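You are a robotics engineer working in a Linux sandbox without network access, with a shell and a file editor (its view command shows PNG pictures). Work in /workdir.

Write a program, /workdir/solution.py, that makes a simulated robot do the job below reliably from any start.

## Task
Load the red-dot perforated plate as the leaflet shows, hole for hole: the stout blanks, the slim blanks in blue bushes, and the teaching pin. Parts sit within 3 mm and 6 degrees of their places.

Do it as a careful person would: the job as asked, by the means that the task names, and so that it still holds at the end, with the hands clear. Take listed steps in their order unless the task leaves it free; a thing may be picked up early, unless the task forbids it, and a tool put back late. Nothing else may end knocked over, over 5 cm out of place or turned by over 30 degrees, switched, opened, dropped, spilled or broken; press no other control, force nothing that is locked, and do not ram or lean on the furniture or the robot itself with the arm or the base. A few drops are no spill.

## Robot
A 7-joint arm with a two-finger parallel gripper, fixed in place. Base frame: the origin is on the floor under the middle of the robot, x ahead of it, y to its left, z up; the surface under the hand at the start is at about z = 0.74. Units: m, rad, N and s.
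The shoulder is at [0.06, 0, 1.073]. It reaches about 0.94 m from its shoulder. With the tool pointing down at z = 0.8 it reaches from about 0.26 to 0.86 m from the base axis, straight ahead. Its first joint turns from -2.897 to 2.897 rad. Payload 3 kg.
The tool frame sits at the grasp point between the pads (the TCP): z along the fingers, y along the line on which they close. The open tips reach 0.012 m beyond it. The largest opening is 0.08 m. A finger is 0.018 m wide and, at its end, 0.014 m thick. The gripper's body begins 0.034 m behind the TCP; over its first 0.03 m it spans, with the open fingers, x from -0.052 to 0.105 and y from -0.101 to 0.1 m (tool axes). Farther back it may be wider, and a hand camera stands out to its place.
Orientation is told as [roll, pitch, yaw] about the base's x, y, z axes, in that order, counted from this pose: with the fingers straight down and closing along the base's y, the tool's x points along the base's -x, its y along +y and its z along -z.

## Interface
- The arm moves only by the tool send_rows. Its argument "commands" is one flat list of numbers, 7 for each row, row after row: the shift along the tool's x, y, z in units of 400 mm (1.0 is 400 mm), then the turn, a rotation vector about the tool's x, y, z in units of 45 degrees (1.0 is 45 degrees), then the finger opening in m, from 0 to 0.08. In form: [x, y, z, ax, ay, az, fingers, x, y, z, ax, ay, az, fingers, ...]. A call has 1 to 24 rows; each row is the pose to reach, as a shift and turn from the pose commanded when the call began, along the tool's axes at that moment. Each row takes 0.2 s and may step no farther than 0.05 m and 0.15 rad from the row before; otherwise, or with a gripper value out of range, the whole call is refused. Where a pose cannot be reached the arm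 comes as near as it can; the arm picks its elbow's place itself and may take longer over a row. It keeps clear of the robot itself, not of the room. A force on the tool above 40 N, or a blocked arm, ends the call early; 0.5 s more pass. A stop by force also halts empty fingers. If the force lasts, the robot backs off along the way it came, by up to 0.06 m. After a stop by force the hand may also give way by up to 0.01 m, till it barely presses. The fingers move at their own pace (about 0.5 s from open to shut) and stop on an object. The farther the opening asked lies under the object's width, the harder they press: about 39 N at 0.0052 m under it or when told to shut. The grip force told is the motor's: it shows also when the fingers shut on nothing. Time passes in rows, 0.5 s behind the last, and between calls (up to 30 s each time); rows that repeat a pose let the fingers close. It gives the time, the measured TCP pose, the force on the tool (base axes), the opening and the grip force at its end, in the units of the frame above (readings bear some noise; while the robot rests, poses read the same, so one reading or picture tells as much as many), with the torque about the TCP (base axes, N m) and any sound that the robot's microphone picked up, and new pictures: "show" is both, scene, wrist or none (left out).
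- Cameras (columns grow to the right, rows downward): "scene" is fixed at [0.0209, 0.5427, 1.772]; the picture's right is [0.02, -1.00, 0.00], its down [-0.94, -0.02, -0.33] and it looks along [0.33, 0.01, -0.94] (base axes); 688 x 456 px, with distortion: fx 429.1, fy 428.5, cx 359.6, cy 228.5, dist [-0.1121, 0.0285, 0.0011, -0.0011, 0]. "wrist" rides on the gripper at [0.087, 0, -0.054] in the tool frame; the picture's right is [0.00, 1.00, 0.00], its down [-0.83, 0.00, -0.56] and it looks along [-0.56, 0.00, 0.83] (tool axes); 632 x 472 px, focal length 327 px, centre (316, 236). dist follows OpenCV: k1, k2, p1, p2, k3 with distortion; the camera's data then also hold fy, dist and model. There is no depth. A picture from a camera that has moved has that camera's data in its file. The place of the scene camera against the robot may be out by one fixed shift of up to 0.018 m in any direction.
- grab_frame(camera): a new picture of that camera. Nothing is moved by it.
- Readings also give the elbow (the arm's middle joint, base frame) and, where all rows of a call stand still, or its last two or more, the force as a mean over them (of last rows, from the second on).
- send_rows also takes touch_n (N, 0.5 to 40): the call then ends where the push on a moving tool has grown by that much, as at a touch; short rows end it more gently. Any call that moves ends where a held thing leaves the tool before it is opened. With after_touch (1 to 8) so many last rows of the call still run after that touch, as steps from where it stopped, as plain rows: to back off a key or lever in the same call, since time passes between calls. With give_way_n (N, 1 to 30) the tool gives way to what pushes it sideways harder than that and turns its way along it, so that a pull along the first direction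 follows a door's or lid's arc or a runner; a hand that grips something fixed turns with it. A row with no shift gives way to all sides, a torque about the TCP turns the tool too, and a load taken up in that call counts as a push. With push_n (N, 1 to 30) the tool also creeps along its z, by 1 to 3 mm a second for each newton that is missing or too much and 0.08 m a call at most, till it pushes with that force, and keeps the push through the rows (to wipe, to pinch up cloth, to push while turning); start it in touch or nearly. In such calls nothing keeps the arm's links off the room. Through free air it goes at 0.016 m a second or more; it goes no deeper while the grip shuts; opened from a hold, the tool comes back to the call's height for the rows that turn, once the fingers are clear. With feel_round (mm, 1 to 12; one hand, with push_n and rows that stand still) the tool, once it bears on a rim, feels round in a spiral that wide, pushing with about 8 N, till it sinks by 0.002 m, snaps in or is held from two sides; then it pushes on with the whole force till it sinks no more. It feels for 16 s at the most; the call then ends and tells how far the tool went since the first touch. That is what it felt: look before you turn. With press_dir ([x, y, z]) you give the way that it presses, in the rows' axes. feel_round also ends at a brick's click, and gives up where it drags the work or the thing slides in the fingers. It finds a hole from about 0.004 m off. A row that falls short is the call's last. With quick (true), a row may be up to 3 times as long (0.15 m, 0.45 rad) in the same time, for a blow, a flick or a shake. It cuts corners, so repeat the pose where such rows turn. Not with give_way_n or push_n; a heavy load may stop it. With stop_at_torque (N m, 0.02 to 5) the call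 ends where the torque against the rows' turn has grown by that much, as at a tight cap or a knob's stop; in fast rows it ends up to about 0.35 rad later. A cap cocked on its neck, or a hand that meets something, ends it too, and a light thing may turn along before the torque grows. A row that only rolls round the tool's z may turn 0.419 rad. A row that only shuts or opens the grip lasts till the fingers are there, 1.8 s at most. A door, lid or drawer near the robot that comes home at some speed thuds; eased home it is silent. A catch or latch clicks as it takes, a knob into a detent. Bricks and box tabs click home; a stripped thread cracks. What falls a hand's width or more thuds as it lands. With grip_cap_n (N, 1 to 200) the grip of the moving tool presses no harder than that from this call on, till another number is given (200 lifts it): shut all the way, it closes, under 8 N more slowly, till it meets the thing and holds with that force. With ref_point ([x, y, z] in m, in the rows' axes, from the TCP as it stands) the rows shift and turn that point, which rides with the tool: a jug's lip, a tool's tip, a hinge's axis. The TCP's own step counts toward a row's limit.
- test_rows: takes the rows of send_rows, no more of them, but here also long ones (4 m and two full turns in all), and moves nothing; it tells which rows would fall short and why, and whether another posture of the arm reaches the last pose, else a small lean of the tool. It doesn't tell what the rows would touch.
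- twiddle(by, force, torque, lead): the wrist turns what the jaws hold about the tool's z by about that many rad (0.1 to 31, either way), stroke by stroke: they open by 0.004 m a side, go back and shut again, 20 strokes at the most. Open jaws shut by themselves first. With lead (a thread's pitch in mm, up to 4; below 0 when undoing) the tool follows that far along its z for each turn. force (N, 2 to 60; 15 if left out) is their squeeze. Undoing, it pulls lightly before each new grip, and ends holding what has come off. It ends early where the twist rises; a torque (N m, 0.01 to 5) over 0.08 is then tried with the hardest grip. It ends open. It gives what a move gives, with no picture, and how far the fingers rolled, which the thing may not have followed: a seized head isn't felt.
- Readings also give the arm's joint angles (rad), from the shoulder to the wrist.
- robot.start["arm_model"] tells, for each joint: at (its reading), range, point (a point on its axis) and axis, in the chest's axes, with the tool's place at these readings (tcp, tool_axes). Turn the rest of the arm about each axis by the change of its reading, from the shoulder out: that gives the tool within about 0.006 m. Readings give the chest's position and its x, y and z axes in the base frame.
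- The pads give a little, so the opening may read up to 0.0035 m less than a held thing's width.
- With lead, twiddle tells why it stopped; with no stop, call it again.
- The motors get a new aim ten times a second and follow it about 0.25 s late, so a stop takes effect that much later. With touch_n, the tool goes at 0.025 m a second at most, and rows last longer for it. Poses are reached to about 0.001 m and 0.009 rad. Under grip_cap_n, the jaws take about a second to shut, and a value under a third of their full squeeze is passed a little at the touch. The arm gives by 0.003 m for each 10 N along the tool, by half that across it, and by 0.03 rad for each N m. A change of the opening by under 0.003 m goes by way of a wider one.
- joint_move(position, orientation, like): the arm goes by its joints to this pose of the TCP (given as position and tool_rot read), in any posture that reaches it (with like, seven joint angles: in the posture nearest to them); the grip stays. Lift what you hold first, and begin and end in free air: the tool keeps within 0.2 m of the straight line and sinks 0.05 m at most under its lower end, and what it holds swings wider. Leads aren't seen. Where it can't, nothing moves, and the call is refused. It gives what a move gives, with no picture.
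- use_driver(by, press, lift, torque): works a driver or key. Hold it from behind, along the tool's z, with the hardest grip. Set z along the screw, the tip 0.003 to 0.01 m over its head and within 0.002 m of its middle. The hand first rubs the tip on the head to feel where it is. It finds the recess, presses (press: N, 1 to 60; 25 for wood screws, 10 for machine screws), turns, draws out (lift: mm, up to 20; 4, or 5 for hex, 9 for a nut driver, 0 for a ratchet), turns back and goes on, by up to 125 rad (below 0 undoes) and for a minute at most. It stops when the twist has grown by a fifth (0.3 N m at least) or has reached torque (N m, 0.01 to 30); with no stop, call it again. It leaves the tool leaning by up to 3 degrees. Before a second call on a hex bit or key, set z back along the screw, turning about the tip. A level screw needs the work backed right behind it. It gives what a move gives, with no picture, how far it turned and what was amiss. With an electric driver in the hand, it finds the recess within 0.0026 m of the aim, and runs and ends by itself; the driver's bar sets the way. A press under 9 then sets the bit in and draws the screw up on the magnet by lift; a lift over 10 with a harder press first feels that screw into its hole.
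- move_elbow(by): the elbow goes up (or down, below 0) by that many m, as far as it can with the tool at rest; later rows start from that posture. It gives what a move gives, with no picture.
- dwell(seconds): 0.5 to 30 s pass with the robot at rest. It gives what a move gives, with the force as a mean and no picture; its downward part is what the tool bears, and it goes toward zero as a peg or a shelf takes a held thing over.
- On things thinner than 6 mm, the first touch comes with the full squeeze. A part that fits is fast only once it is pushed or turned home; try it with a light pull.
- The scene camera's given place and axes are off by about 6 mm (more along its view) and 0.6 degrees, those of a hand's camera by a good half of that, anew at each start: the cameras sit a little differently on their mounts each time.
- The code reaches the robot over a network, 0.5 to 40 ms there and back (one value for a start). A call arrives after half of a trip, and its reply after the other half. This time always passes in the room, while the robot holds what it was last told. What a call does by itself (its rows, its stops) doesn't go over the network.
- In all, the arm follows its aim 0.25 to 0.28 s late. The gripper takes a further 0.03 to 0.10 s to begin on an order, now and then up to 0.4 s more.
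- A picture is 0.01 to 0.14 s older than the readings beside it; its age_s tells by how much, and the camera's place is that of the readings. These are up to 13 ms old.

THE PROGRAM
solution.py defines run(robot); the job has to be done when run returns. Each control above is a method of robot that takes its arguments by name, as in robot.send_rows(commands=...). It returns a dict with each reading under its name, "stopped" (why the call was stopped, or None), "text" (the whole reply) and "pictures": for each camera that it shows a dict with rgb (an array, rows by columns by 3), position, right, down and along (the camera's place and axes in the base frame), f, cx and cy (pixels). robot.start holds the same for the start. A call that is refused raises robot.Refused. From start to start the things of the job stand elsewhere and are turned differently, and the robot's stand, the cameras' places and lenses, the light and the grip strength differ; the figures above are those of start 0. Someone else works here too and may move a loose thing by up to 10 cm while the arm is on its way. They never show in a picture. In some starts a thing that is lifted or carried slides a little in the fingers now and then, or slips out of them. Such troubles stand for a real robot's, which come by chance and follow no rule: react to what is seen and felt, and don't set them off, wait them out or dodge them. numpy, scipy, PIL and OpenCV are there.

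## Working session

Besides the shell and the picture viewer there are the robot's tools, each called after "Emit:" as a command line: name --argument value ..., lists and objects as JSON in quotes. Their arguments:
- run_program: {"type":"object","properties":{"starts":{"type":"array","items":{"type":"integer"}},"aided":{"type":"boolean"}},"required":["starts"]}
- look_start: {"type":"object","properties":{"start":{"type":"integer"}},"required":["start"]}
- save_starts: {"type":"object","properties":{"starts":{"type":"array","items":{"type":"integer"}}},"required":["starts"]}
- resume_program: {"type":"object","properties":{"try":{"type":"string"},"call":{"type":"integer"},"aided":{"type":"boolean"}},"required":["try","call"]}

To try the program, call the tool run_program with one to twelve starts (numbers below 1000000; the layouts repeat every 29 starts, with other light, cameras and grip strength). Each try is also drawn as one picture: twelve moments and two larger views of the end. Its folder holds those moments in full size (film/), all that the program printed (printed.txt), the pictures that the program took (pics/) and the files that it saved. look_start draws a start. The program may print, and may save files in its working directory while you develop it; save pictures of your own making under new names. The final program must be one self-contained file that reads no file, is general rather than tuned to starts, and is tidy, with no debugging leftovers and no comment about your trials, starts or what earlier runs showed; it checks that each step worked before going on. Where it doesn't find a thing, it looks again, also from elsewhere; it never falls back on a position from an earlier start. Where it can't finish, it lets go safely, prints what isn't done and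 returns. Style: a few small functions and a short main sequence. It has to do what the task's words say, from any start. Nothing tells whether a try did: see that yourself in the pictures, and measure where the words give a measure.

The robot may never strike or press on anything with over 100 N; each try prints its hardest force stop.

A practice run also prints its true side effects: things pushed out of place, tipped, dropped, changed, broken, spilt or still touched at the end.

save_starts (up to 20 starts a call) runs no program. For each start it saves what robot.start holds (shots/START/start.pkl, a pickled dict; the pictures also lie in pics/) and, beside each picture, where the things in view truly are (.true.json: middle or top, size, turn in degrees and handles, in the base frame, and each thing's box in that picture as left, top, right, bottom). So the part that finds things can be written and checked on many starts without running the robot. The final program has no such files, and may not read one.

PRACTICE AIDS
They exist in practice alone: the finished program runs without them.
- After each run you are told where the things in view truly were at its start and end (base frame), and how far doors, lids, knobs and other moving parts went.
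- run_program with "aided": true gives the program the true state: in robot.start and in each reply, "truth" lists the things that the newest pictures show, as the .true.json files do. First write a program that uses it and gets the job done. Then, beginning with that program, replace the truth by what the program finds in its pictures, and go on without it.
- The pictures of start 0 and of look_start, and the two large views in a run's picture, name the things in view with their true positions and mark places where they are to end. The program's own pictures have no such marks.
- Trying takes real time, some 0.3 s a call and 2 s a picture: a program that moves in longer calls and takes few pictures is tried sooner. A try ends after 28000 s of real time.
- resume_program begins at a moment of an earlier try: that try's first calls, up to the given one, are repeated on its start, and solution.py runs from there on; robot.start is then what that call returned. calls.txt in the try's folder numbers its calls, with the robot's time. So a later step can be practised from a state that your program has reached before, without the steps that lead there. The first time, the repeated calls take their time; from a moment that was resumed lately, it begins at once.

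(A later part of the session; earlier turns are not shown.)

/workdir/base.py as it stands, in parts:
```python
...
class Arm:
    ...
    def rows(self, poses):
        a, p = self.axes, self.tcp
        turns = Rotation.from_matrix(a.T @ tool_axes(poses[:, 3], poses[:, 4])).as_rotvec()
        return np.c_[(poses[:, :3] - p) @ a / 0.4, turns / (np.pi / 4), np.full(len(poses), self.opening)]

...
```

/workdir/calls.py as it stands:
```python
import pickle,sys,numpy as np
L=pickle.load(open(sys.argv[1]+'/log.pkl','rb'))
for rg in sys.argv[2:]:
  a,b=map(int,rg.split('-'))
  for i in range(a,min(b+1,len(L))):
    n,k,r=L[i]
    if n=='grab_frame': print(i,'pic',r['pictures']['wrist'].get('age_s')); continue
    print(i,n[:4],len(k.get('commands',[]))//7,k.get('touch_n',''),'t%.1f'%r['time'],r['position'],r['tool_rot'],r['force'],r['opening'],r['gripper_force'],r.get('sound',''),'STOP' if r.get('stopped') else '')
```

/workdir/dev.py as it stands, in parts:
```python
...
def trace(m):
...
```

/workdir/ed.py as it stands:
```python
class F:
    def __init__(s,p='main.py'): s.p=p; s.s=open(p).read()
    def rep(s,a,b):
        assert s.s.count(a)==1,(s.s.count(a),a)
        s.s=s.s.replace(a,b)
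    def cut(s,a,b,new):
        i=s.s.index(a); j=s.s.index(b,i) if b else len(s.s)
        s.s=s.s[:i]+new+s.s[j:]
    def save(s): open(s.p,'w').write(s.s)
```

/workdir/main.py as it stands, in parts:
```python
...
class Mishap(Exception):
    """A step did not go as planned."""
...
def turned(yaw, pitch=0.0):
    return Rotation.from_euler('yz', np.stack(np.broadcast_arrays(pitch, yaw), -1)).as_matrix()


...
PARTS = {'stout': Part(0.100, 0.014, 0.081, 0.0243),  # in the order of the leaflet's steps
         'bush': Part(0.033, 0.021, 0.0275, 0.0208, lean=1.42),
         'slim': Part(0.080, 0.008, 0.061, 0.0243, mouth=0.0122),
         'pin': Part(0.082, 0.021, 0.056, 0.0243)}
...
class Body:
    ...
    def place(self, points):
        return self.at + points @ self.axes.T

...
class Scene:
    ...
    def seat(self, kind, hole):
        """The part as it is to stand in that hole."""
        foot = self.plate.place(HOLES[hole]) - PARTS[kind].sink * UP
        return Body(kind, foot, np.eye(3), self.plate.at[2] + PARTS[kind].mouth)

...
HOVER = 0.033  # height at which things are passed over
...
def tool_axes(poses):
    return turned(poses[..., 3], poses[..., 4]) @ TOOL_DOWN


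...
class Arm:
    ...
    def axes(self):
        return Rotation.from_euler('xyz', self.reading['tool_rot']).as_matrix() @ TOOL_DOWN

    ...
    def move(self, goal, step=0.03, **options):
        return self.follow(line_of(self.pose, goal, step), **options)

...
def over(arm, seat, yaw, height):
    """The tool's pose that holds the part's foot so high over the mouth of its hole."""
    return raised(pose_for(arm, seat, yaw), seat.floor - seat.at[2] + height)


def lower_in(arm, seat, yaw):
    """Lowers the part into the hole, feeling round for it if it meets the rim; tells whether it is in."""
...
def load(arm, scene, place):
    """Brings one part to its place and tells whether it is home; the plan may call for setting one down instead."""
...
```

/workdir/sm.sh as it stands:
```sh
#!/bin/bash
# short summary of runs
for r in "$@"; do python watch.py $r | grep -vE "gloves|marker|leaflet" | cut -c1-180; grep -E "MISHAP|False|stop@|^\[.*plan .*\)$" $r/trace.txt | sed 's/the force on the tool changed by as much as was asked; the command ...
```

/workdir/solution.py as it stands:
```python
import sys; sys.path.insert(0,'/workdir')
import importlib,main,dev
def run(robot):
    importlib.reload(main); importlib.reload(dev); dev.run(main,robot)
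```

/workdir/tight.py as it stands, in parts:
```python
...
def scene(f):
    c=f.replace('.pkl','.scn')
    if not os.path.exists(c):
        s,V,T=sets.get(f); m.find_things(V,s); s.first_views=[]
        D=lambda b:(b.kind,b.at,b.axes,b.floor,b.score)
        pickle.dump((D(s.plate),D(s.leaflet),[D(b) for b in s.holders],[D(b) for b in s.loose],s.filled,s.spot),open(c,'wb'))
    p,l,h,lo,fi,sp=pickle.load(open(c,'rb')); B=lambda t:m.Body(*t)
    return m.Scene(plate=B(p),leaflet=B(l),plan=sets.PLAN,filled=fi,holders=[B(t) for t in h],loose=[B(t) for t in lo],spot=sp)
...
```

Emit:
run_program --starts '[3,9,22,23,25,26,27,13]' --aided true

```text
start 3: the program ran to its end; ended at 605 s after 344 calls; force stops 0; side effects: none; picture: runs/024_start3/film.png
truly, at the start (base frame, m): stout carbide blank middle [0.57, 0.306, 0.796], turned 101.0 degrees; stout carbide blank middle [0.579, 0.263, 0.796], turned 101.0 degrees; stout carbide blank middle [0.587, 0.22, 0.796], turned 101.0 degrees; teaching pin middle [0.659, 0.238, 0.781], turned 146.0 degrees; reducing bush middle [0.489, -0.244, 0.756], turned 110.0 degrees; slim carbide blank middle [0.729, -0.187, 0.786], turned 87.0 degrees; reducing bush middle [0.508, -0.024, 0.756], turned -40.0 degrees; slim carbide blank middle [0.727, -0.231, 0.786], turned 87.0 degrees; reducing bush middle [0.874, -0.224, 0.756], turned -13.0 degrees; slim carbide blank middle [0.725, -0.275, 0.786], turned 87.0 degrees; reducing bush middle [0.561, -0.18, 0.756], turned -4.0 degrees; slim carbide blank middle [0.723, -0.319, 0.786], turned 87.0 degrees; red-dot perforated plate middle [0.655, 0.035, 0.767], turned -90.0 degrees; wide blank holder middle [0.699, -0.252, 0.755], turned -93.0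 degrees
truly, at the end (base frame, m): stout carbide blank middle [0.714, -0.011, 0.805], turned 79.0 degrees; stout carbide blank middle [0.713, 0.036, 0.805], turned 76.0 degrees; stout carbide blank middle [0.714, 0.082, 0.805], turned 80.0 degrees; teaching pin middle [0.597, -0.011, 0.796], turned 124.0 degrees; reducing bush middle [0.644, 0.012, 0.775], turned 146.0 degrees; slim carbide blank middle [0.644, 0.103, 0.795], turned 72.0 degrees; reducing bush middle [0.644, 0.104, 0.775], turned -57.0 degrees; slim carbide blank middle [0.643, 0.057, 0.795], turned 44.0 degrees; reducing bush middle [0.644, -0.034, 0.775], turned -11.0 degrees; slim carbide blank middle [0.643, 0.012, 0.795], turned 83.0 degrees; reducing bush middle [0.643, 0.058, 0.775], turned -57.0 degrees; slim carbide blank middle [0.644, -0.035, 0.795], turned 104.0 degrees; narrow blank holder middle [0.574, 0.285, 0.755], turned -79.0 degrees
The plate is loaded.

start 9: the program ran to its end; ended at 825 s after 447 calls; force stops 0; side effects: none; picture: runs/024_start9/film.png
truly, at the start (base frame, m): stout carbide blank middle [0.588, 0.381, 0.796], turned 82.0 degrees; stout carbide blank middle [0.581, 0.338, 0.796], turned 82.0 degrees; stout carbide blank middle [0.575, 0.294, 0.796], turned 82.0 degrees; teaching pin middle [0.824, 0.414, 0.781], turned -91.0 degrees; reducing bush middle [0.728, -0.076, 0.756], turned 81.0 degrees; slim carbide blank middle [0.668, -0.145, 0.786], turned 98.0 degrees; reducing bush middle [0.763, 0.099, 0.756], turned -159.0 degrees; slim carbide blank middle [0.675, -0.189, 0.786], turned 98.0 degrees; reducing bush middle [0.746, -0.119, 0.756], turned -12.0 degrees; slim carbide blank middle [0.681, -0.232,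 0.786], turned 98.0 degrees; reducing bush middle [0.474, -0.224, 0.756], turned -158.0 degrees; slim carbide blank middle [0.688, -0.276, 0.786], turned 98.0 degrees; wide blank holder middle [0.651, -0.214, 0.755], turned -82.0 degrees
truly, at the end (base frame, m): stout carbide blank middle [0.714, 0.084, 0.805], turned 54.0 degrees; stout carbide blank middle [0.713, 0.13, 0.805], turned 55.0 degrees; stout carbide blank middle [0.714, 0.039, 0.805], turned 4.0 degrees; teaching pin middle [0.597, 0.038, 0.796], turned -76.0 degrees; reducing bush middle [0.643, 0.152, 0.775], turned -148.0 degrees; slim carbide blank middle [0.643, 0.153, 0.795], turned 69.0 degrees; reducing bush middle [0.642, 0.016, 0.775], turned -121.0 degrees; slim carbide blank middle [0.643, 0.108, 0.795], turned 63.0 degrees; reducing bush middle [0.643, 0.108, 0.775], turned -27.0 degrees; slim carbide blank middle [0.642, 0.061, 0.795], turned 79.0 degrees; reducing bush middle [0.642, 0.061, 0.775], turned -134.0 degrees; slim carbide blank middle [0.642, 0.016, 0.795], turned 112.0 degrees; narrow blank holder middle [0.585, 0.359, 0.755], turned -98.0 degrees
Looking again: the stout is not in the fingers.
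The plate is loaded.

start 22: the program ran to its end; ended at 657 s after 355 calls; force stops 0; side effects: none; picture: runs/024_start22/film.png
truly, at the start (base frame, m): stout carbide blank middle [0.617, -0.216, 0.796], turned 53.0 degrees; stout carbide blank middle [0.591, -0.251, 0.796], turned 53.0 degrees; stout carbide blank middle [0.564, -0.286, 0.796], turned 53.0 degrees; teaching pin middle [0.631, -0.313, 0.781], turned 147.0 degrees; reducing bush middle [0.319, -0.611, 0.756], turned -77.0 degrees; slim carbide blank middle [0.251, -0.582, 0.786], turned 42.0 degrees; reducing bush middle [0.131, -0.733, 0.756], turned 162.0 degrees; slim carbide blank middle [0.218, -0.611, 0.786], turned 42.0 degrees; reducing bush middle [0.31, -0.377, 0.756], turned 13.0 degrees; slim carbide blank middle [0.185, -0.641, 0.786], turned 42.0 degrees; reducing bush middle [0.314, -0.689, 0.756], turned -41.0 degrees; slim carbide blank middle [0.153, -0.67, 0.786], turned 42.0 degrees; wide blank holder middle [0.184, -0.606, 0.755], turned -138.0 degrees
truly, at the end (base frame, m): stout carbide blank middle [0.462, -0.548, 0.805], turned 37.0 degrees; stout carbide blank middle [0.494, -0.515, 0.805], turned 40.0 degrees; stout carbide blank middle [0.527, -0.482, 0.805], turned 31.0 degrees; teaching pin middle [0.379, -0.464, 0.796], turned 114.0 degrees; reducing bush middle [0.46, -0.449, 0.775], turned -100.0 degrees; slim carbide blank middle [0.494, -0.416, 0.795], turned 30.0 degrees; reducing bush middle [0.397, -0.515, 0.775], turned -112.0 degrees; slim carbide blank middle [0.46, -0.449, 0.795], turned 24.0 degrees; reducing bush middle [0.493, -0.416, 0.775], turned -5.0 degrees; slim carbide blank middle [0.427, -0.482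, 0.795], turned 0.0 degrees; reducing bush middle [0.427, -0.482, 0.775], turned -30.0 degrees; slim carbide blank middle [0.397, -0.514, 0.795], turned 62.0 degrees; narrow blank holder middle [0.604, -0.234, 0.755], turned -127.0 degrees; box of nitrile gloves middle [0.976, -0.375, 0.773], turned -131.0 degrees
Looking again: the bush is no longer where it was.
The plate is loaded.

start 23: the program ran to its end; ended at 701 s after 375 calls; force stops 0; side effects: none; picture: runs/024_start23/film.png
truly, at the start (base frame, m): stout carbide blank middle [0.686, 0.36, 0.796], turned 58.0 degrees; stout carbide blank middle [0.663, 0.323, 0.796], turned 58.0 degrees; stout carbide blank middle [0.64, 0.285, 0.796], turned 58.0 degrees; teaching pin middle [0.452, 0.135, 0.781], turned 126.0 degrees; reducing bush middle [0.551, 0.237, 0.756], turned -101.0 degrees; slim carbide blank middle [0.683, -0.09, 0.786], turned 93.0 degrees; reducing bush middle [0.755, -0.207, 0.756], turned 160.0 degrees; slim carbide blank middle [0.685, -0.134, 0.786], turned 93.0 degrees; reducing bush middle [0.664, -0.282, 0.756], turned 93.0 degrees; slim carbide blank middle [0.688, -0.178, 0.786], turned 93.0 degrees; reducing bush middle [0.574, -0.121, 0.756], turned 37.0 degrees; slim carbide blank middle [0.691, -0.222, 0.786], turned 93.0 degrees; red-dot perforated plate middle [0.655, 0.085, 0.767], turned -90.0 degrees; wide blank holder middle [0.66, -0.158, 0.755], turned -87.0 degrees
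truly, at the end (base frame, m): stout carbide blank middle [0.712, 0.038, 0.805], turned -28.0 degrees; stout carbide blank middle [0.713, 0.085, 0.805], turned 37.0 degrees; stout carbide blank middle [0.713, 0.131, 0.805], turned 37.0 degrees; teaching pin middle [0.595, 0.038, 0.796], turned 111.0 degrees; reducing bush middle [0.643, 0.154, 0.775], turned -147.0 degrees; slim carbide blank middle [0.643, 0.154, 0.795], turned 71.0 degrees; reducing bush middle [0.641, 0.062, 0.775], turned 67.0 degrees; slim carbide blank middle [0.642, 0.107, 0.795], turned 70.0 degrees; reducing bush middle [0.642, 0.015, 0.775], turned -152.0 degrees; slim carbide blank middle [0.64, 0.061, 0.795], turned 81.0 degrees; reducing bush middle [0.642, 0.107, 0.775], turned -19.0 degrees; slim carbide blank middle [0.642, 0.015, 0.795], turned 108.0 degrees; narrow blank holder middle [0.675, 0.341, 0.755], turned -122.0 degrees
Looking again: the stout is not in the fingers.
The plate is loaded.

start 25: the program ran to its end; ended at 680 s after 378 calls; force stops 1, the hardest at 40 N; side effects: none; picture: runs/024_start25/film.png
truly, at the start (base frame, m): stout carbide blank middle [0.703, 0.241, 0.796], turned 109.0 degrees; stout carbide blank middle [0.717, 0.2, 0.796], turned 109.0 degrees; stout carbide blank middle [0.731, 0.158, 0.796], turned 109.0 degrees; teaching pin middle [0.564, 0.244, 0.781], turned -119.0 degrees; reducing bush middle [0.636, -0.484, 0.756], turned 75.0 degrees; slim carbide blank middle [0.689, -0.291, 0.786], turned 81.0 degrees; reducing bush middle [0.817, -0.287, 0.756], turned -88.0 degrees; slim carbide blank middle [0.682, -0.334, 0.786], turned 81.0 degrees; reducing bush middle [0.472, -0.25, 0.756], turned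 35.0 degrees; slim carbide blank middle [0.675, -0.378, 0.786], turned 81.0 degrees; reducing bush middle [0.517, -0.26, 0.756], turned 46.0 degrees; slim carbide blank middle [0.668, -0.421, 0.786], turned 81.0 degrees; red-dot perforated plate middle [0.655, -0.065, 0.767], turned -90.0 degrees; wide blank holder middle [0.652, -0.352, 0.755], turned -99.0 degrees
truly, at the end (base frame, m): stout carbide blank middle [0.712, -0.112, 0.805], turned 91.0 degrees; stout carbide blank middle [0.712, -0.067, 0.805], turned 87.0 degrees; stout carbide blank middle [0.713, -0.021, 0.805], turned 77.0 degrees; teaching pin middle [0.596, -0.113, 0.796], turned -162.0 degrees; reducing bush middle [0.643, -0.136, 0.775], turned 113.0 degrees; slim carbide blank middle [0.641, 0.002, 0.795], turned 78.0 degrees; reducing bush middle [0.643, -0.09, 0.775], turned -67.0 degrees; slim carbide blank middle [0.643, -0.042, 0.795], turned 65.0 degrees; reducing bush middle [0.642, -0.043, 0.775], turned -22.0 degrees; slim carbide blank middle [0.643, -0.09, 0.795], turned 81.0 degrees; reducing bush middle [0.642, 0.002, 0.775], turned 60.0 degrees; slim carbide blank middle [0.644, -0.136, 0.795], turned 102.0 degrees; narrow blank holder middle [0.71, 0.221, 0.755], turned -71.0 degrees; box of nitrile gloves middle [0.955, 0.375, 0.773], turned -86.0 degrees; leaflet middle [0.888, 0.015, 0.873], turned -90.0 degrees
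Looking again: the bush is not in the fingers.
The plate is loaded.

start 26: the program ran to its end; ended at 600 s after 340 calls; force stops 0; side effects: none; picture: runs/024_start26/film.png
truly, at the start (base frame, m): stout carbide blank middle [0.708, 0.49, 0.796], turned 92.0 degrees; stout carbide blank middle [0.709, 0.446, 0.796], turned 92.0 degrees; stout carbide blank middle [0.71, 0.402, 0.796], turned 92.0 degrees; teaching pin middle [0.626, 0.545, 0.781], turned 74.0 degrees; reducing bush middle [0.461, 0.081, 0.756], turned 10.0 degrees; slim carbide blank middle [0.667, 0.02, 0.786], turned 90.0 degrees; reducing bush middle [0.727, -0.015, 0.756], turned 167.0 degrees; slim carbide blank middle [0.667, -0.024, 0.786], turned 90.0 degrees; reducing bush middle [0.462, 0.202, 0.756], turned 164.0 degrees; slim carbide blank middle [0.667, -0.068, 0.786], turned 90.0 degrees; reducing bush middle [0.67, -0.179, 0.756], turned 100.0 degrees; slim carbide blank middle [0.667, -0.112, 0.786], turned 90.0 degrees; wide blank holder middle [0.64, -0.047, 0.755], turned -90.0 degrees
truly, at the end (base frame, m): stout carbide blank middle [0.714, 0.137, 0.805], turned 78.0 degrees; stout carbide blank middle [0.714, 0.184, 0.805], turned 96.0 degrees; stout carbide blank middle [0.713, 0.23, 0.805], turned 80.0 degrees; teaching pin middle [0.596, 0.137, 0.796], turned 68.0 degrees; reducing bush middle [0.644, 0.161, 0.775], turned -2.0 degrees; slim carbide blank middle [0.643, 0.252, 0.795], turned 72.0 degrees; reducing bush middle [0.644, 0.207, 0.775], turned 119.0 degrees; slim carbide blank middle [0.644, 0.207, 0.795], turned 50.0 degrees; reducing bush middle [0.643, 0.252, 0.775], turned 93.0 degrees; slim carbide blank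 middle [0.644, 0.161, 0.795], turned 86.0 degrees; reducing bush middle [0.644, 0.114, 0.775], turned 93.0 degrees; slim carbide blank middle [0.644, 0.114, 0.795], turned 118.0 degrees; narrow blank holder middle [0.708, 0.468, 0.755], turned -88.0 degrees
The plate is loaded.

start 27: the program ran to its end; ended at 603 s after 348 calls; force stops 1, the hardest at 40 N; side effects: none; picture: runs/024_start27/film.png
truly, at the start (base frame, m): stout carbide blank middle [0.23, 0.66, 0.796], turned 127.0 degrees; stout carbide blank middle [0.256, 0.625, 0.796], turned 127.0 degrees; stout carbide blank middle [0.283, 0.59, 0.796], turned 127.0 degrees; teaching pin middle [0.415, 0.667, 0.781], turned 19.0 degrees; reducing bush middle [0.45, 0.275, 0.756], turned 140.0 degrees; slim carbide blank middle [0.669, 0.366, 0.786], turned 135.0 degrees; reducing bush middle [0.514, 0.316, 0.756], turned -57.0 degrees; slim carbide blank middle [0.7, 0.335, 0.786], turned 135.0 degrees; reducing bush middle [0.361, 0.486, 0.756], turned -29.0 degrees; slim carbide blank middle [0.731, 0.304, 0.786], turned 135.0 degrees; reducing bush middle [0.743, 0.43, 0.756], turned 22.0 degrees; slim carbide blank middle [0.762, 0.273, 0.786], turned 135.0 degrees; narrow blank holder middle [0.243, 0.642, 0.755], turned -53.0 degrees; red-dot perforated plate middle [0.509, 0.488, 0.767], turned -45.0 degrees
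truly, at the end (base frame, m): stout carbide blank middle [0.584, 0.497, 0.805], turned 100.0 degrees; stout carbide blank middle [0.552, 0.529, 0.805], turned 108.0 degrees; stout carbide blank middle [0.519, 0.562, 0.805], turned 109.0 degrees; teaching pin middle [0.501, 0.413, 0.796], turned -5.0 degrees; reducing bush middle [0.518, 0.464, 0.775], turned 151.0 degrees; slim carbide blank middle [0.453, 0.528, 0.795], turned 123.0 degrees; reducing bush middle [0.486, 0.495, 0.775], turned -82.0 degrees; slim carbide blank middle [0.486, 0.495, 0.795], turned 105.0 degrees; reducing bush middle [0.453, 0.528, 0.775], turned -27.0 degrees; slim carbide blank middle [0.518, 0.464, 0.795], turned 128.0 degrees; reducing bush middle [0.55, 0.43, 0.775], turned 103.0 degrees; slim carbide blank middle [0.55, 0.431, 0.795], turned 150.0 degrees; narrow blank holder middle [0.243, 0.642, 0.755], turned -53.0 degrees
The plate is loaded.

start 13: the program ran to its end; ended at 595 s after 336 calls; force stops 0; side effects: none; picture: runs/024_start13/film.png
truly, at the start (base frame, m): stout carbide blank middle [0.195, 0.653, 0.796], turned 98.0 degrees; stout carbide blank middle [0.201, 0.61, 0.796], turned 98.0 degrees; stout carbide blank middle [0.207, 0.566, 0.796], turned 98.0 degrees; teaching pin middle [0.333, 0.654, 0.781], turned 23.0 degrees; reducing bush middle [0.358, 0.471, 0.756], turned 103.0 degrees; slim carbide blank middle [0.714, 0.452, 0.786], turned 138.0 degrees; reducing bush middle [0.626, 0.551, 0.756], turned 11.0 degrees; slim carbide blank middle [0.746, 0.422, 0.786], turned 138.0 degrees; reducing bush middle [0.405, 0.348, 0.756], turned -101.0 degrees; slim carbide blank middle [0.779, 0.393, 0.786], turned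 138.0 degrees; reducing bush middle [0.602, 0.417, 0.756], turned 11.0 degrees; slim carbide blank middle [0.812, 0.363, 0.786], turned 138.0 degrees; narrow blank holder middle [0.198, 0.632, 0.755], turned -82.0 degrees; red-dot perforated plate middle [0.474, 0.523, 0.767], turned -45.0 degrees
truly, at the end (base frame, m): stout carbide blank middle [0.548, 0.532, 0.805], turned 68.0 degrees; stout carbide blank middle [0.516, 0.565, 0.805], turned 78.0 degrees; stout carbide blank middle [0.483, 0.598, 0.805], turned 72.0 degrees; teaching pin middle [0.465, 0.449, 0.796], turned 3.0 degrees; reducing bush middle [0.417, 0.563, 0.775], turned 64.0 degrees; reducing bush middle [0.449, 0.531, 0.775], turned 4.0 degrees; reducing bush middle [0.514, 0.466, 0.775], turned -89.0 degrees; reducing bush middle [0.482, 0.499, 0.775], turned 11.0 degrees; slim carbide blank middle [0.514, 0.466, 0.795], turned -174.0 degrees; narrow blank holder middle [0.198, 0.632, 0.755], turned -82.0 degrees
The plate is loaded.
```

```bash
cd /workdir; python verify.py runs/024_start*; N=40 ./sm.sh runs/024_start*; python - <<'EOF'
import pickle,glob,re,numpy as np
for p in sorted(glob.glob('runs/024*')):
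    L=pickle.load(open(p+'/log.pkl','rb')); last=None; pos={}
    for i,(n,k,r) in enumerate(L):
        s=[l for l in r.get('text','').split('\n') if 'stops so far' in l]
        if s and s!=last: print(p,i,s,r.get('time'),r.get('stopped')); last=s
        for t in r.get('truth') or []:
            if t['name'].split()[0] not in('stout','slim','reducing','teaching'):
                o=pos.get(t['name'])
                if o and (np.linalg.norm(np.subtract(o[0],t['centre']))>0.0018 or abs(o[1]-t['yaw'])>1): print(p,i,t['name'],o,'->',t['centre'],t['yaw']); o=None
                if not o: pos[t['name']]=(t['centre'],t['yaw'])
EOF
```

```text
runs/024_start13 OK max off 1.2 max tilt 0
runs/024_start22 OK max off 1.6 max tilt 0
runs/024_start23 OK max off 1.6 max tilt 0
runs/024_start25 OK max off 1.7 max tilt 0
runs/024_start26 OK max off 1.0 max tilt 0
runs/024_start27 OK max off 1.3 max tilt 0
runs/024_start3 OK max off 1.6 max tilt 0
runs/024_start9 OK max off 1.6 max tilt 0
runs/024_start13
runs/024_start22
   166 t314 new place reducing bush [0.06, -0.793, 0.756] 162.0 0 tcp [0.132, -0.734, 0.814]
[167] MISHAP the bush is no longer where it was
[197 0.1s] is_home slim False [0.25 0.21 0.23 0.18]
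runs/024_start23
   164 t326 in hand reduci [-0.3 -0.3 16.1] -> [ 1.   0.2 19.2] tilt 0 0 pitch 0 z 0.794 0.0187 38.0
   231 t449 in hand reduci [-0.1  0.3 16.5] -> [-0.5  0.  15.9] tilt 0 2 pitch 0 z 0.811 0.0192 37.8
   232 t468 in hand reduci [-0.5  0.  15.9] -> [-0.7 -0.1 16.3] tilt 2 0 pitch 0 z 0.792 0.0189 38.0
   stop@93 stopped in row 7: the held thing left the tool; the commanded pose is now the measured one [0.3, -0.8, -0.3]
[93] MISHAP the stout is not in the fingers
   stop@231 stopped in row 4: touch [0.4, 0.0, -0.3]
runs/024_start25
   stop@141 stopped in row 8: the held thing left the tool; the commanded pose is now the measured one [0.3, 1.0, -0.2]
[141] MISHAP the bush is not in the fingers
[172 0.1s] is_home slim False [0.27 0.19 0.18 0.14]
   stop@190 stopped in row 4: touch [0.2, 0.3, 0.6]
   stop@191 stopped in row 4: it sank and bears again, or is held from two sides; the commanded pose i [0.5, 0.2, 0.4]
   stop@213 stopped in row 3: touch [-0.5, 0.4, 0.5]
   stop@214 stopped in row 4: the force on the tool passed its limit at 40 N (the readings are from af [0.4, 1.4, 0.3]
   stop@345 stopped in row 11: the force on the tool changed by as much as was asked; the commanded po [-0.1, -0.2, 0.1]
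runs/024_start26
   252 t462 in hand slim c [-1.  -0.3 25.6] -> [-0.9  0.6 46.9] tilt 0 0 pitch 0 z 0.848 0.0068 32.3
   stop@147 stopped in row 4: touch [0.4, 0.2, 0.6]
   stop@148 stopped in row 4: it sank and bears again, or is held from two sides; the commanded pose i [0.8, 0.6, 1.3]
   stop@189 stopped in row 4: touch [-0.4, 0.3, 2.3]
   stop@190 stopped in row 4: it sank and bears again, or is held from two sides; the commanded pose i [0.4, 0.3, 0.6]
   stop@279 stopped in row 16: the force on the tool changed by as much as was asked; the commanded po [-1.1, 1.1, 0.4]
runs/024_start27
   stop@169 stopped in row 4: touch [-1.0, 0.3, 0.8]
   stop@170 stopped in row 4: it sank and bears again, or is held from two sides; the commanded pose i [1.3, -1.3, 0.9]
   stop@192 stopped in row 4: touch [-0.5, 0.2, 1.1]
   stop@193 stopped in row 4: the force on the tool passed its limit at 40 N (the readings are from af [-0.8, -0.1, -0.2]
runs/024_start3
   stop@120 stopped in row 4: touch [-0.7, 0.3, 1.4]
   stop@121 stopped in row 4: it sank and bears again, or is held from two sides; the commanded pose i [1.0, -0.1, 0.0]
   stop@165 stopped in row 4: touch [-0.5, -0.5, 0.9]
   stop@166 stopped in row 4: it sank and bears again, or is held from two sides; the commanded pose i [0.3, -0.5, 1.0]
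runs/024_start9
   197 t401 in hand stout  [-0.4 -0.5 36.3] -> [-0.9  1.1 57.1] tilt 0 1 pitch 0 z 0.867 0.013 25.9
[34 3.0s] plan bush(0.7629 0.0989 0.7397 ax 0.00 -0.00 1.00 s0.79) [2.0] pick [0.7629 0.0989 0.7722 0.2898 0.    ] place [0.4089 0.3589 0.7723 1.3496 0.    ] bush(0.4089 0.3589 0.7398 ax 0.00 0.00 1.00 s0.79)
   stop@50 stopped in row 6: touch [-0.1, -0.6, 0.5]
   stop@93 stopped in row 7: the held thing left the tool; the commanded pose is now the measured one [0.6, -0.9, 0.4]
[93] MISHAP the stout is not in the fingers
   stop@252 stopped in row 4: touch [0.5, 1.1, 0.2]
   stop@253 stopped in row 4: it sank and bears again, or is held from two sides; the commanded pose i [-0.1, -0.6, 0.2]
runs/024_start25 214 ['stops so far: 1, the hardest at 40 N'] 410.8 stopped in row 4: the force on the tool passed its limit at 40 N (the readings are from after the stop); the commanded pose is now the measured one
runs/024_start27 193 ['stops so far: 1, the hardest at 40 N'] 355.9 stopped in row 4: the force on the tool passed its limit at 40 N (the readings are from after the stop); the commanded pose is now the measured one
runs/024_start3 176 leaflet ([0.878, 0.018, 0.873], -90.0) -> [0.881, 0.022, 0.873] -90.0
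runs/024_start3 177 leaflet ([0.881, 0.022, 0.873], -90.0) -> [0.884, 0.024, 0.873] -89.0
```

```bash
cd /workdir; python calls.py runs/024_start25 186-192 209-216 | cut -c1-200; python calls.py runs/024_start27 165-171 188-195 | cut -c1-200; grep -hE "see_held|lower_in" runs/024_start25/trace.txt runs/024_start27/trace.txt | cut -c1-150; python - <<'EOF'
import pickle
for p,i in (('runs/024_start25',214),('runs/024_start25',191),('runs/024_start27',193)):
    L=pickle.load(open(p+'/log.pkl','rb')); print(L[i][2]['text'].split('chest axes')[1][50:700]); print()
EOF
```

```text
186 send 8 6 t356.5 [0.6409, -0.0437, 0.8143] [0.002, 0.002, -0.52] [0.3, -0.1, -0.3] 0.0189 23.7  
187 send 3  t357.6 [0.6442, -0.0417, 0.8162] [0.002, 0.002, -0.52] [-0.6, 0.5, 0.3] 0.0189 23.1  
188 send 3  t358.7 [0.6447, -0.0426, 0.8159] [0.002, 0.002, -0.52] [-0.2, -0.8, -0.5] 0.0189 24.1  
189 send 3  t359.8 [0.644, -0.0424, 0.817] [0.002, 0.002, -0.52] [-0.4, -0.3, 0.8] 0.0189 23.8  
190 send 11 8 t361.1 [0.6444, -0.043, 0.8119] [0.002, 0.002, -0.52] [0.2, 0.3, 0.6] 0.0189 23.6  STOP
191 send 4  t364.8 [0.6441, -0.0426, 0.7922] [-0.002, 0.002, -0.52] [0.5, 0.2, 0.4] 0.0189 24.0  STOP
192 send 5  t366.6 [0.6441, -0.0426, 0.7922] [-0.002, 0.0, -0.52] [-0.2, 0.9, 0.5] 0.0272 0.1  
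209 send 3  t395.0 [0.6444, -0.0878, 0.8152] [-0.004, -0.173, 0.801] [-0.1, 0.2, -0.4] 0.019 24.0  
210 send 3  t396.1 [0.6437, -0.0884, 0.8152] [-0.004, -0.173, 0.801] [-0.1, 0.7, -0.5] 0.019 24.2  
211 send 3  t397.2 [0.6436, -0.0884, 0.8152] [-0.004, -0.173, 0.801] [-1.4, -0.6, -0.4] 0.019 24.0  
212 send 3  t398.3 [0.6443, -0.0878, 0.8152] [-0.004, -0.173, 0.801] [-0.8, 1.2, 0.3] 0.019 24.1  
213 send 9 8 t399.5 [0.6437, -0.0876, 0.8115] [-0.004, -0.173, 0.801] [-0.5, 0.4, 0.5] 0.019 24.0  STOP
214 send 4  t410.8 [0.6407, -0.0911, 0.7936] [0.0, -0.182, 0.782] [0.4, 1.4, 0.3] 0.019 24.3  STOP
215 send 5  t412.5 [0.6407, -0.091, 0.7936] [0.0, -0.182, 0.782] [-0.1, 0.4, -0.3] 0.0268 0.0  
216 send 7  t414.4 [0.6408, -0.0906, 0.8433] [0.0, -0.182, 0.782] [0.0, -0.2, -0.4] 0.0268 0.0  
165 send 3  t302.9 [0.5163, 0.4635, 0.8453] [-0.001, 0.002, 1.339] [0.1, -0.3, 0.6] 0.0188 41.7  
166 pic 0.043
167 send 8 6 t305.5 [0.517, 0.4642, 0.8189] [-0.001, 0.002, 1.339] [-0.6, 0.3, 0.1] 0.0188 42.0  
168 send 3  t306.6 [0.5171, 0.4641, 0.8158] [-0.001, 0.002, 1.339] [-0.3, -0.2, 0.7] 0.0188 42.1  
169 send 10 8 t307.8 [0.5175, 0.4643, 0.8118] [-0.001, 0.002, 1.339] [-1.0, 0.3, 0.8] 0.0188 41.7  STOP
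170 send 4  t316.3 [0.518, 0.4635, 0.7924] [0.0, -0.002, 1.356] [1.3, -1.3, 0.9] 0.0188 42.2  STOP
171 send 5  t318.0 [0.5177, 0.4635, 0.7924] [0.0, -0.002, 1.356] [0.7, -0.1, -0.5] 0.0267 0.2  
188 send 8 6 t348.3 [0.5516, 0.4296, 0.8181] [0.0, -0.263, 1.67] [0.3, -0.1, 0.1] 0.0199 42.1  
189 send 3  t349.5 [0.5507, 0.4289, 0.8182] [0.0, -0.263, 1.67] [0.2, -0.2, 0.1] 0.0199 42.1  
190 send 3  t350.6 [0.5508, 0.4291, 0.8157] [0.0, -0.263, 1.67] [0.8, 1.2, -0.3] 0.0199 41.7  
191 send 3  t351.7 [0.5512, 0.4294, 0.8162] [0.0, -0.263, 1.67] [-0.4, -0.4, 0.4] 0.0199 41.5  
192 send 9 8 t353.0 [0.5509, 0.4301, 0.8138] [0.0, -0.263, 1.67] [-0.5, 0.2, 1.1] 0.0199 41.9  STOP
193 send 4  t355.9 [0.551, 0.4287, 0.7943] [0.002, -0.257, 1.669] [-0.8, -0.1, -0.2] 0.0199 41.6  STOP
194 send 5  t357.4 [0.5511, 0.4288, 0.7942] [0.002, -0.257, 1.67] [0.1, 0.2, 0.2] 0.0281 0.1  
195 send 7  t359.3 [0.5517, 0.4291, 0.8438] [0.002, -0.257, 1.67] [0.3, -0.8, 0.9] 0.0281 0.2  
[48 0.2s] see_held [-0.95  0.5  85.59] 0.3 slid 0.5 best [0.71 0.7 ]
[52 0.0s] lower_in True foot-seat [ 0.77 -0.4   0.43] force [-2.8, 1.1, 0.7]
[72 0.2s] see_held [ 0.11  0.15 86.02] 0.1 slid 0.4 best [0.78 0.78]
[78 0.0s] lower_in True foot-seat [-0.14 -0.22  0.3 ] force [1.5, 0.3, 0.4]
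[99 0.2s] see_held [ 0.35  0.34 85.95] -0.2 slid 0.5 best [0.87 0.88]
[104 0.0s] lower_in True foot-seat [-0.43  0.15  0.37] force [1.4, -0.9, 0.7]
[120 0.2s] see_held [ 0.25  0.11 32.85] -0.0 slid 0.3 best [0.7 0.7]
[123 0.0s] lower_in True foot-seat [0.35 0.31 2.28] force [-3.0, -3.2, 0.3]
[185 0.3s] see_held [ 0.48  0.4  33.15] -0.2 slid 0.6 best [0.77 0.77]
[191 0.0s] lower_in True foot-seat [-0.13 -0.38  0.78] force [0.5, 0.2, 0.4]
[207 0.2s] see_held [ 5.5   0.38 31.71] -10.0 slid 0.9 best [0.81 0.81]
[214 0.1s] lower_in True foot-seat [-2.9  -3.16  3.15] force [0.4, 1.4, 0.3]
[234 0.2s] see_held [ 0.82  0.33 31.43] -0.2 slid 0.9 best [0.84 0.84]
[238 0.0s] lower_in True foot-seat [ 0.13 -0.01  3.01] force [-0.7, 0.2, 0.7]
[258 0.2s] see_held [-0.11  0.2  65.06] 0.2 slid 0.7 best [0.71 0.58]
[261 0.0s] lower_in True foot-seat [-0.97 -0.84  0.38] force [1.5, 0.3, 2.4]
[281 0.2s] see_held [-0.    0.33 66.24] 0.3 slid 0.5 best [0.83 0.6 ]
[285 0.0s] lower_in True foot-seat [0.09 1.53 0.4 ] force [-0.2, 0.0, 1.6]
[301 0.2s] see_held [-0.17  0.5  65.75] -0.1 slid 0.6 best [0.71 0.55]
[303 0.0s] lower_in True foot-seat [0.91 0.03 0.29] force [-0.2, 0.3, -1.1]
[321 0.2s] see_held [-0.07  0.25 66.21] 0.2 slid 0.4 best [0.69 0.69]
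[326 0.0s] lower_in True foot-seat [ 1.52 -0.75  1.92] force [-0.7, 0.5, -0.4]
[342 0.2s] see_held [-0.37  0.54 61.28] 0.2 slid 0.5 best [0.65 0.64]
[345 0.0s] lower_in True foot-seat [ 0.38 -0.54  1.25] force [-0.1, -0.2, 0.1]
[48 0.2s] see_held [ 0.94  0.55 85.75] -0.1 slid 1.0 best [0.9 0.9]
[54 0.0s] lower_in True foot-seat [-0.06 -0.1   0.13] force [0.3, 0.9, -0.9]
[72 0.2s] see_held [ 0.84  0.61 85.15] -0.0 slid 1.4 best [0.89 0.89]
[77 0.0s] lower_in True foot-seat [0.47 0.18 0.34] force [-2.8, -1.7, -1.0]
[95 0.2s] see_held [ 0.34  0.46 86.73] 0.3 slid 0.7 best [0.89 0.89]
[98 0.0s] lower_in True foot-seat [-0.68 -0.36  0.56] force [0.2, -0.1, -2.0]
[116 0.2s] see_held [ 0.46  0.66 32.14] -0.1 slid 0.8 best [0.7 0.7]
[122 0.0s] lower_in True foot-seat [-0.    0.19  2.54] force [-1.5, -2.8, 1.0]
[142 0.2s] see_held [ 0.07  0.53 33.31] 0.2 slid 0.6 best [0.64 0.64]
[145 0.0s] lower_in True foot-seat [ 0.6  -0.77  0.88] force [-1.2, 2.0, -0.1]
[166 0.3s] see_held [ 0.9   0.52 32.06] -0.2 slid 0.8 best [0.78 0.78]
[170 0.0s] lower_in True foot-seat [ 0.77 -0.87  1.12] force [1.3, -1.3, 0.9]
[187 0.2s] see_held [ 7.39  0.41 31.89] -15.2 slid 0.6 best [0.79 0.79]
[193 0.0s] lower_in True foot-seat [-0.17 -0.61  2.36] force [-0.8, -0.1, -0.2]
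[213 0.2s] see_held [-0.18  0.53 65.27] 0.3 slid 0.8 best [0.9  0.56]
[220 0.0s] lower_in True foot-seat [0.06 0.42 0.51] force [0.5, 0.5, -0.8]
[241 0.2s] see_held [ 1.08  0.51 65.64] -0.3 slid 1.0 best [0.84 0.55]
[247 0.0s] lower_in True foot-seat [ 0.22 -0.78  1.04] force [-0.4, -0.1, 0.3]
[266 0.1s] see_held [ 1.11  0.52 65.64] -0.1 slid 1.0 best [0.82 0.58]
[270 0.0s] lower_in True foot-seat [-0.42  1.4  -0.16] force [0.2, -0.5, -0.4]
[286 0.2s] see_held [ 0.81  0.75 65.95] -0.0 slid 1.1 best [0.82 0.55]
[293 0.0s] lower_in True foot-seat [-0.8   0.52 -0.17] force [0.3, -0.4, -0.3]
[309 0.2s] see_held [ 0.79  0.39 61.28] -0.2 slid 0.5 best [0.66 0.66]
[315 0.0s] lower_in True foot-seat [-0.72 -0.83  1.1 ] force [1.5, -1.7, -0.3]
0.0, 1.0]]
stops so far: 1, the hardest at 40 N
stopped in row 4: the force on the tool passed its limit at 40 N (the readings are from after the stop); the commanded pose is now the measured one

0]]
stopped in row 4: it sank and bears again, or is held from two sides; the commanded pose is now the measured one

1, -0.0001, 1.0]]
stops so far: 1, the hardest at 40 N
stopped in row 4: the force on the tool passed its limit at 40 N (the readings are from after the stop); the commanded pose is now the measured one
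```

```bash
cd /workdir; cat > off2.py <<'EOF'
"""parts against the TRUE plate at the end of aided runs"""
import pickle,sys,numpy as np,main as m
for path in sys.argv[1:]:
    L=pickle.load(open(path+'/log.pkl','rb')); P=[]
    for i,(n,k,r) in enumerate(L):
        for t in r.get('truth') or []:
            if 'plate' in t['name'] and (not P or P[-1][1:]!=(t['centre'],t['yaw'])): P.append((i,t['centre'],t['yaw']))
    things=[]
    for n,k,r in L[:-30:-1]:
        for t in r.get('truth') or []:
            if not any(t['name']==o['name'] and np.linalg.norm(np.subtract(t['centre'],o['centre']))<0.004 for o in things): things.append(t)
    H=np.array(P[-1][1])+m.HOLES@m.turned(np.radians(P[-1][2])).T
    D=[(t['name'][:2],round(1000*float(np.linalg.norm((H-t['centre'])[:,:2],axis=1).min()),1)) for t in things if t['name'].split()[0] in('stout','slim','reducing','teaching')]
    cal=[l.split('calibrate ')[1][:60] for l in open(path+'/trace.txt') if 'calibrate' in l]
    print(path,P,'\n    ',' '.join('%s%.1f'%d for d in sorted(D)),'\n    ',cal[0][6:27],cal[0].split(') ')[1][:7],'->',cal[-1][6:27],cal[-1].split(') ')[1][:7])
EOF
python off2.py runs/024*; python - <<'EOF'
import pickle
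L=pickle.load(open('/workdir/runs/024_start25/log.pkl','rb'))
print([t for t in L[-25][2]['truth'] if 'plate' in t['name']] or [t for r in L[-30:] for t in r[2].get('truth') or [] if 'plate' in t['name']][:1])
EOF
```

```text
runs/024_start13 [(0, [0.474, 0.523, 0.767], -45.0)] 
     re0.5 re0.5 re0.5 re0.5 sl0.5 sl0.5 sl1.5 sl1.5 st0.2 st0.9 st1.1 te0.2 
     0.4737 0.5234 0.7793  -45.0 m -> 0.4737 0.5234 0.7794  -44.96 
runs/024_start22 [(1, [0.453, -0.474, 0.767], -135.0)] 
     re1.1 re1.1 re1.2 re1.5 sl1.1 sl1.1 sl1.2 sl1.5 st0.2 st0.5 st0.8 te1.2 
     0.4526 -0.4736 0.7790 -135.0 -> 0.4528 -0.4735 0.7791 -135.0
runs/024_start23 [(0, [0.655, 0.085, 0.767], -90.0), (232, [0.654, 0.084, 0.767], -90.0)] 
     re0.3 re0.3 re1.2 re1.6 sl0.3 sl0.3 sl1.2 sl2.3 st0.5 st1.1 st1.1 te0.5 
     0.6547 0.0852 0.7792  -90.0 m -> 0.6533 0.0841 0.7798  -90.11 
runs/024_start25 [(0, [0.655, -0.065, 0.767], -90.0), (214, [0.654, -0.066, 0.767], -90.0)] 
     re0.3 re1.0 re1.2 re1.2 sl1.2 sl1.2 sl1.6 sl2.0 st0.5 st1.1 st1.1 te1.1 
     0.6552 -0.0648 0.7795 -90.05 -> 0.6542 -0.0662 0.7793 -90.0 
runs/024_start26 [(1, [0.655, 0.185, 0.767], -90.0), (148, [0.655, 0.184, 0.767], -90.0)] 
     re0.7 re0.7 re1.0 re1.2 sl0.7 sl0.7 sl1.0 sl1.2 st0.5 st0.5 st1.1 te1.1 
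     0.6549 0.1846 0.7785  -90.0 m -> 0.6550 0.1834 0.7788  -89.77 
runs/024_start27 [(0, [0.509, 0.488, 0.767], -45.0), (170, [0.51, 0.487, 0.767], -45.0)] 
     re0.5 re0.5 re0.5 re1.5 sl0.5 sl0.5 sl1.2 sl1.5 st0.9 st1.1 st1.2 te0.2 
     0.5086 0.4883 0.7800  -45.03  -> 0.5097 0.4881 0.7790  -44.85 
runs/024_start3 [(0, [0.655, 0.035, 0.767], -90.0)] 
     re0.3 re0.7 re0.7 re0.7 sl0.3 sl1.0 sl1.2 sl1.2 st0.5 st1.1 st1.1 te0.5 
     0.6546 0.0350 0.7792  -90.01  -> 0.6546 0.0351 0.7795  -90.04 
runs/024_start9 [(1, [0.655, 0.085, 0.767], -90.0), (253, [0.654, 0.084, 0.767], -90.0)] 
     re0.3 re1.0 re1.2 re1.2 sl0.3 sl0.7 sl1.0 sl1.2 st0.5 st1.5 st1.8 te1.5 
     0.6548 0.0848 0.7791  -90.02  -> 0.6542 0.0836 0.7793  -89.76 
[{'name': 'red-dot perforated plate', 'centre': [0.654, -0.066, 0.767], 'size': [0.19, 0.15, 0.03], 'yaw': -90.0, 'tilt': 0, 'foot_top_z': [0.752, 0.782]}]
```

```bash
cd /workdir; python - <<'EOF'
from ed import F
f=F()
f.rep('''def lower_in(arm, seat, yaw):
    """Lowers the part into the hole, feeling round for it if it meets the rim; tells whether it is in."""''','''def lower_in(arm, seat, yaw, spiral):
    """Lowers the part into the hole, feeling round by so many mm if it meets the rim; tells whether it is in."""''')
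f.rep("feel_round=4,","feel_round=spiral,")
f.rep('''    for _ in range(4):
        arm.move(over(arm, scene.seat(*place), yaw, HOVER), 0.02)''','''    for spiral in (2, 2, 4, 5):
        arm.move(over(arm, scene.seat(*place), yaw, HOVER), 0.02)''')
f.rep("if lower_in(arm, scene.seat(*place), yaw):","if lower_in(arm, scene.seat(*place), yaw, spiral):")
f.save()
EOF
cat > stress.py <<'EOF'
"""development only: the real program, but some parts are let fall on their way"""
import sys; sys.path.insert(0,'/workdir')
import numpy as np, main as m, dev
from scipy.spatial.transform import Rotation as R
SEED=1; PROB=0.4
def run(robot):
    import importlib; importlib.reload(m); importlib.reload(dev)
    rng=np.random.default_rng(int(abs(robot.start['position'][0]*1e4+robot.start['joint_angles'][0]*1e3 if 'joint_angles' in robot.start else robot.start['position'][0]*1e4))+SEED)
    i0=m.insert; done=set()
    def insert(arm,scene,place,yaw):
        if place in done or rng.random()>PROB: done.add(place); return i0(arm,scene,place,yaw)
        done.add(place); f0=arm.follow
        def follow(poses,**o):
            d=np.linalg.norm(poses[:,:2]-poses[0,:2],axis=1); k0=int(np.argmax(d>0.02))
            k=int(rng.integers(max(k0-1,0),len(poses))); rows=poses[:k+2]
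            if k>12: f0(poses[:k-6]); rows=poses[k-6:k+2]
            sh=(rows[:,:3]-arm.tcp)@arm.axes/0.4; tu=R.from_matrix(arm.axes.T@m.tool_axes(rows)).as_rotvec()/(np.pi/4)
            op=np.zeros(len(rows)); op[-3:]=m.PARTS[place[0]].width+0.004
            arm.reading=arm.robot.send_rows(commands=np.c_[sh,tu,op].ravel().tolist()); arm.yaw=rows[-1,3]
            arm.held=None; arm.opening=op[-1]; del arm.follow
            raise m.Mishap('DROPPED %s at row %d/%d'%(place[0],k,len(poses)))
        arm.follow=follow
        i0(arm,scene,place,yaw)
    m.insert=insert
    dev.run(m,robot)
EOF
cp stress.py solution.py; cp main.py tmp/main_v5.py
```

```text
(no output)
```

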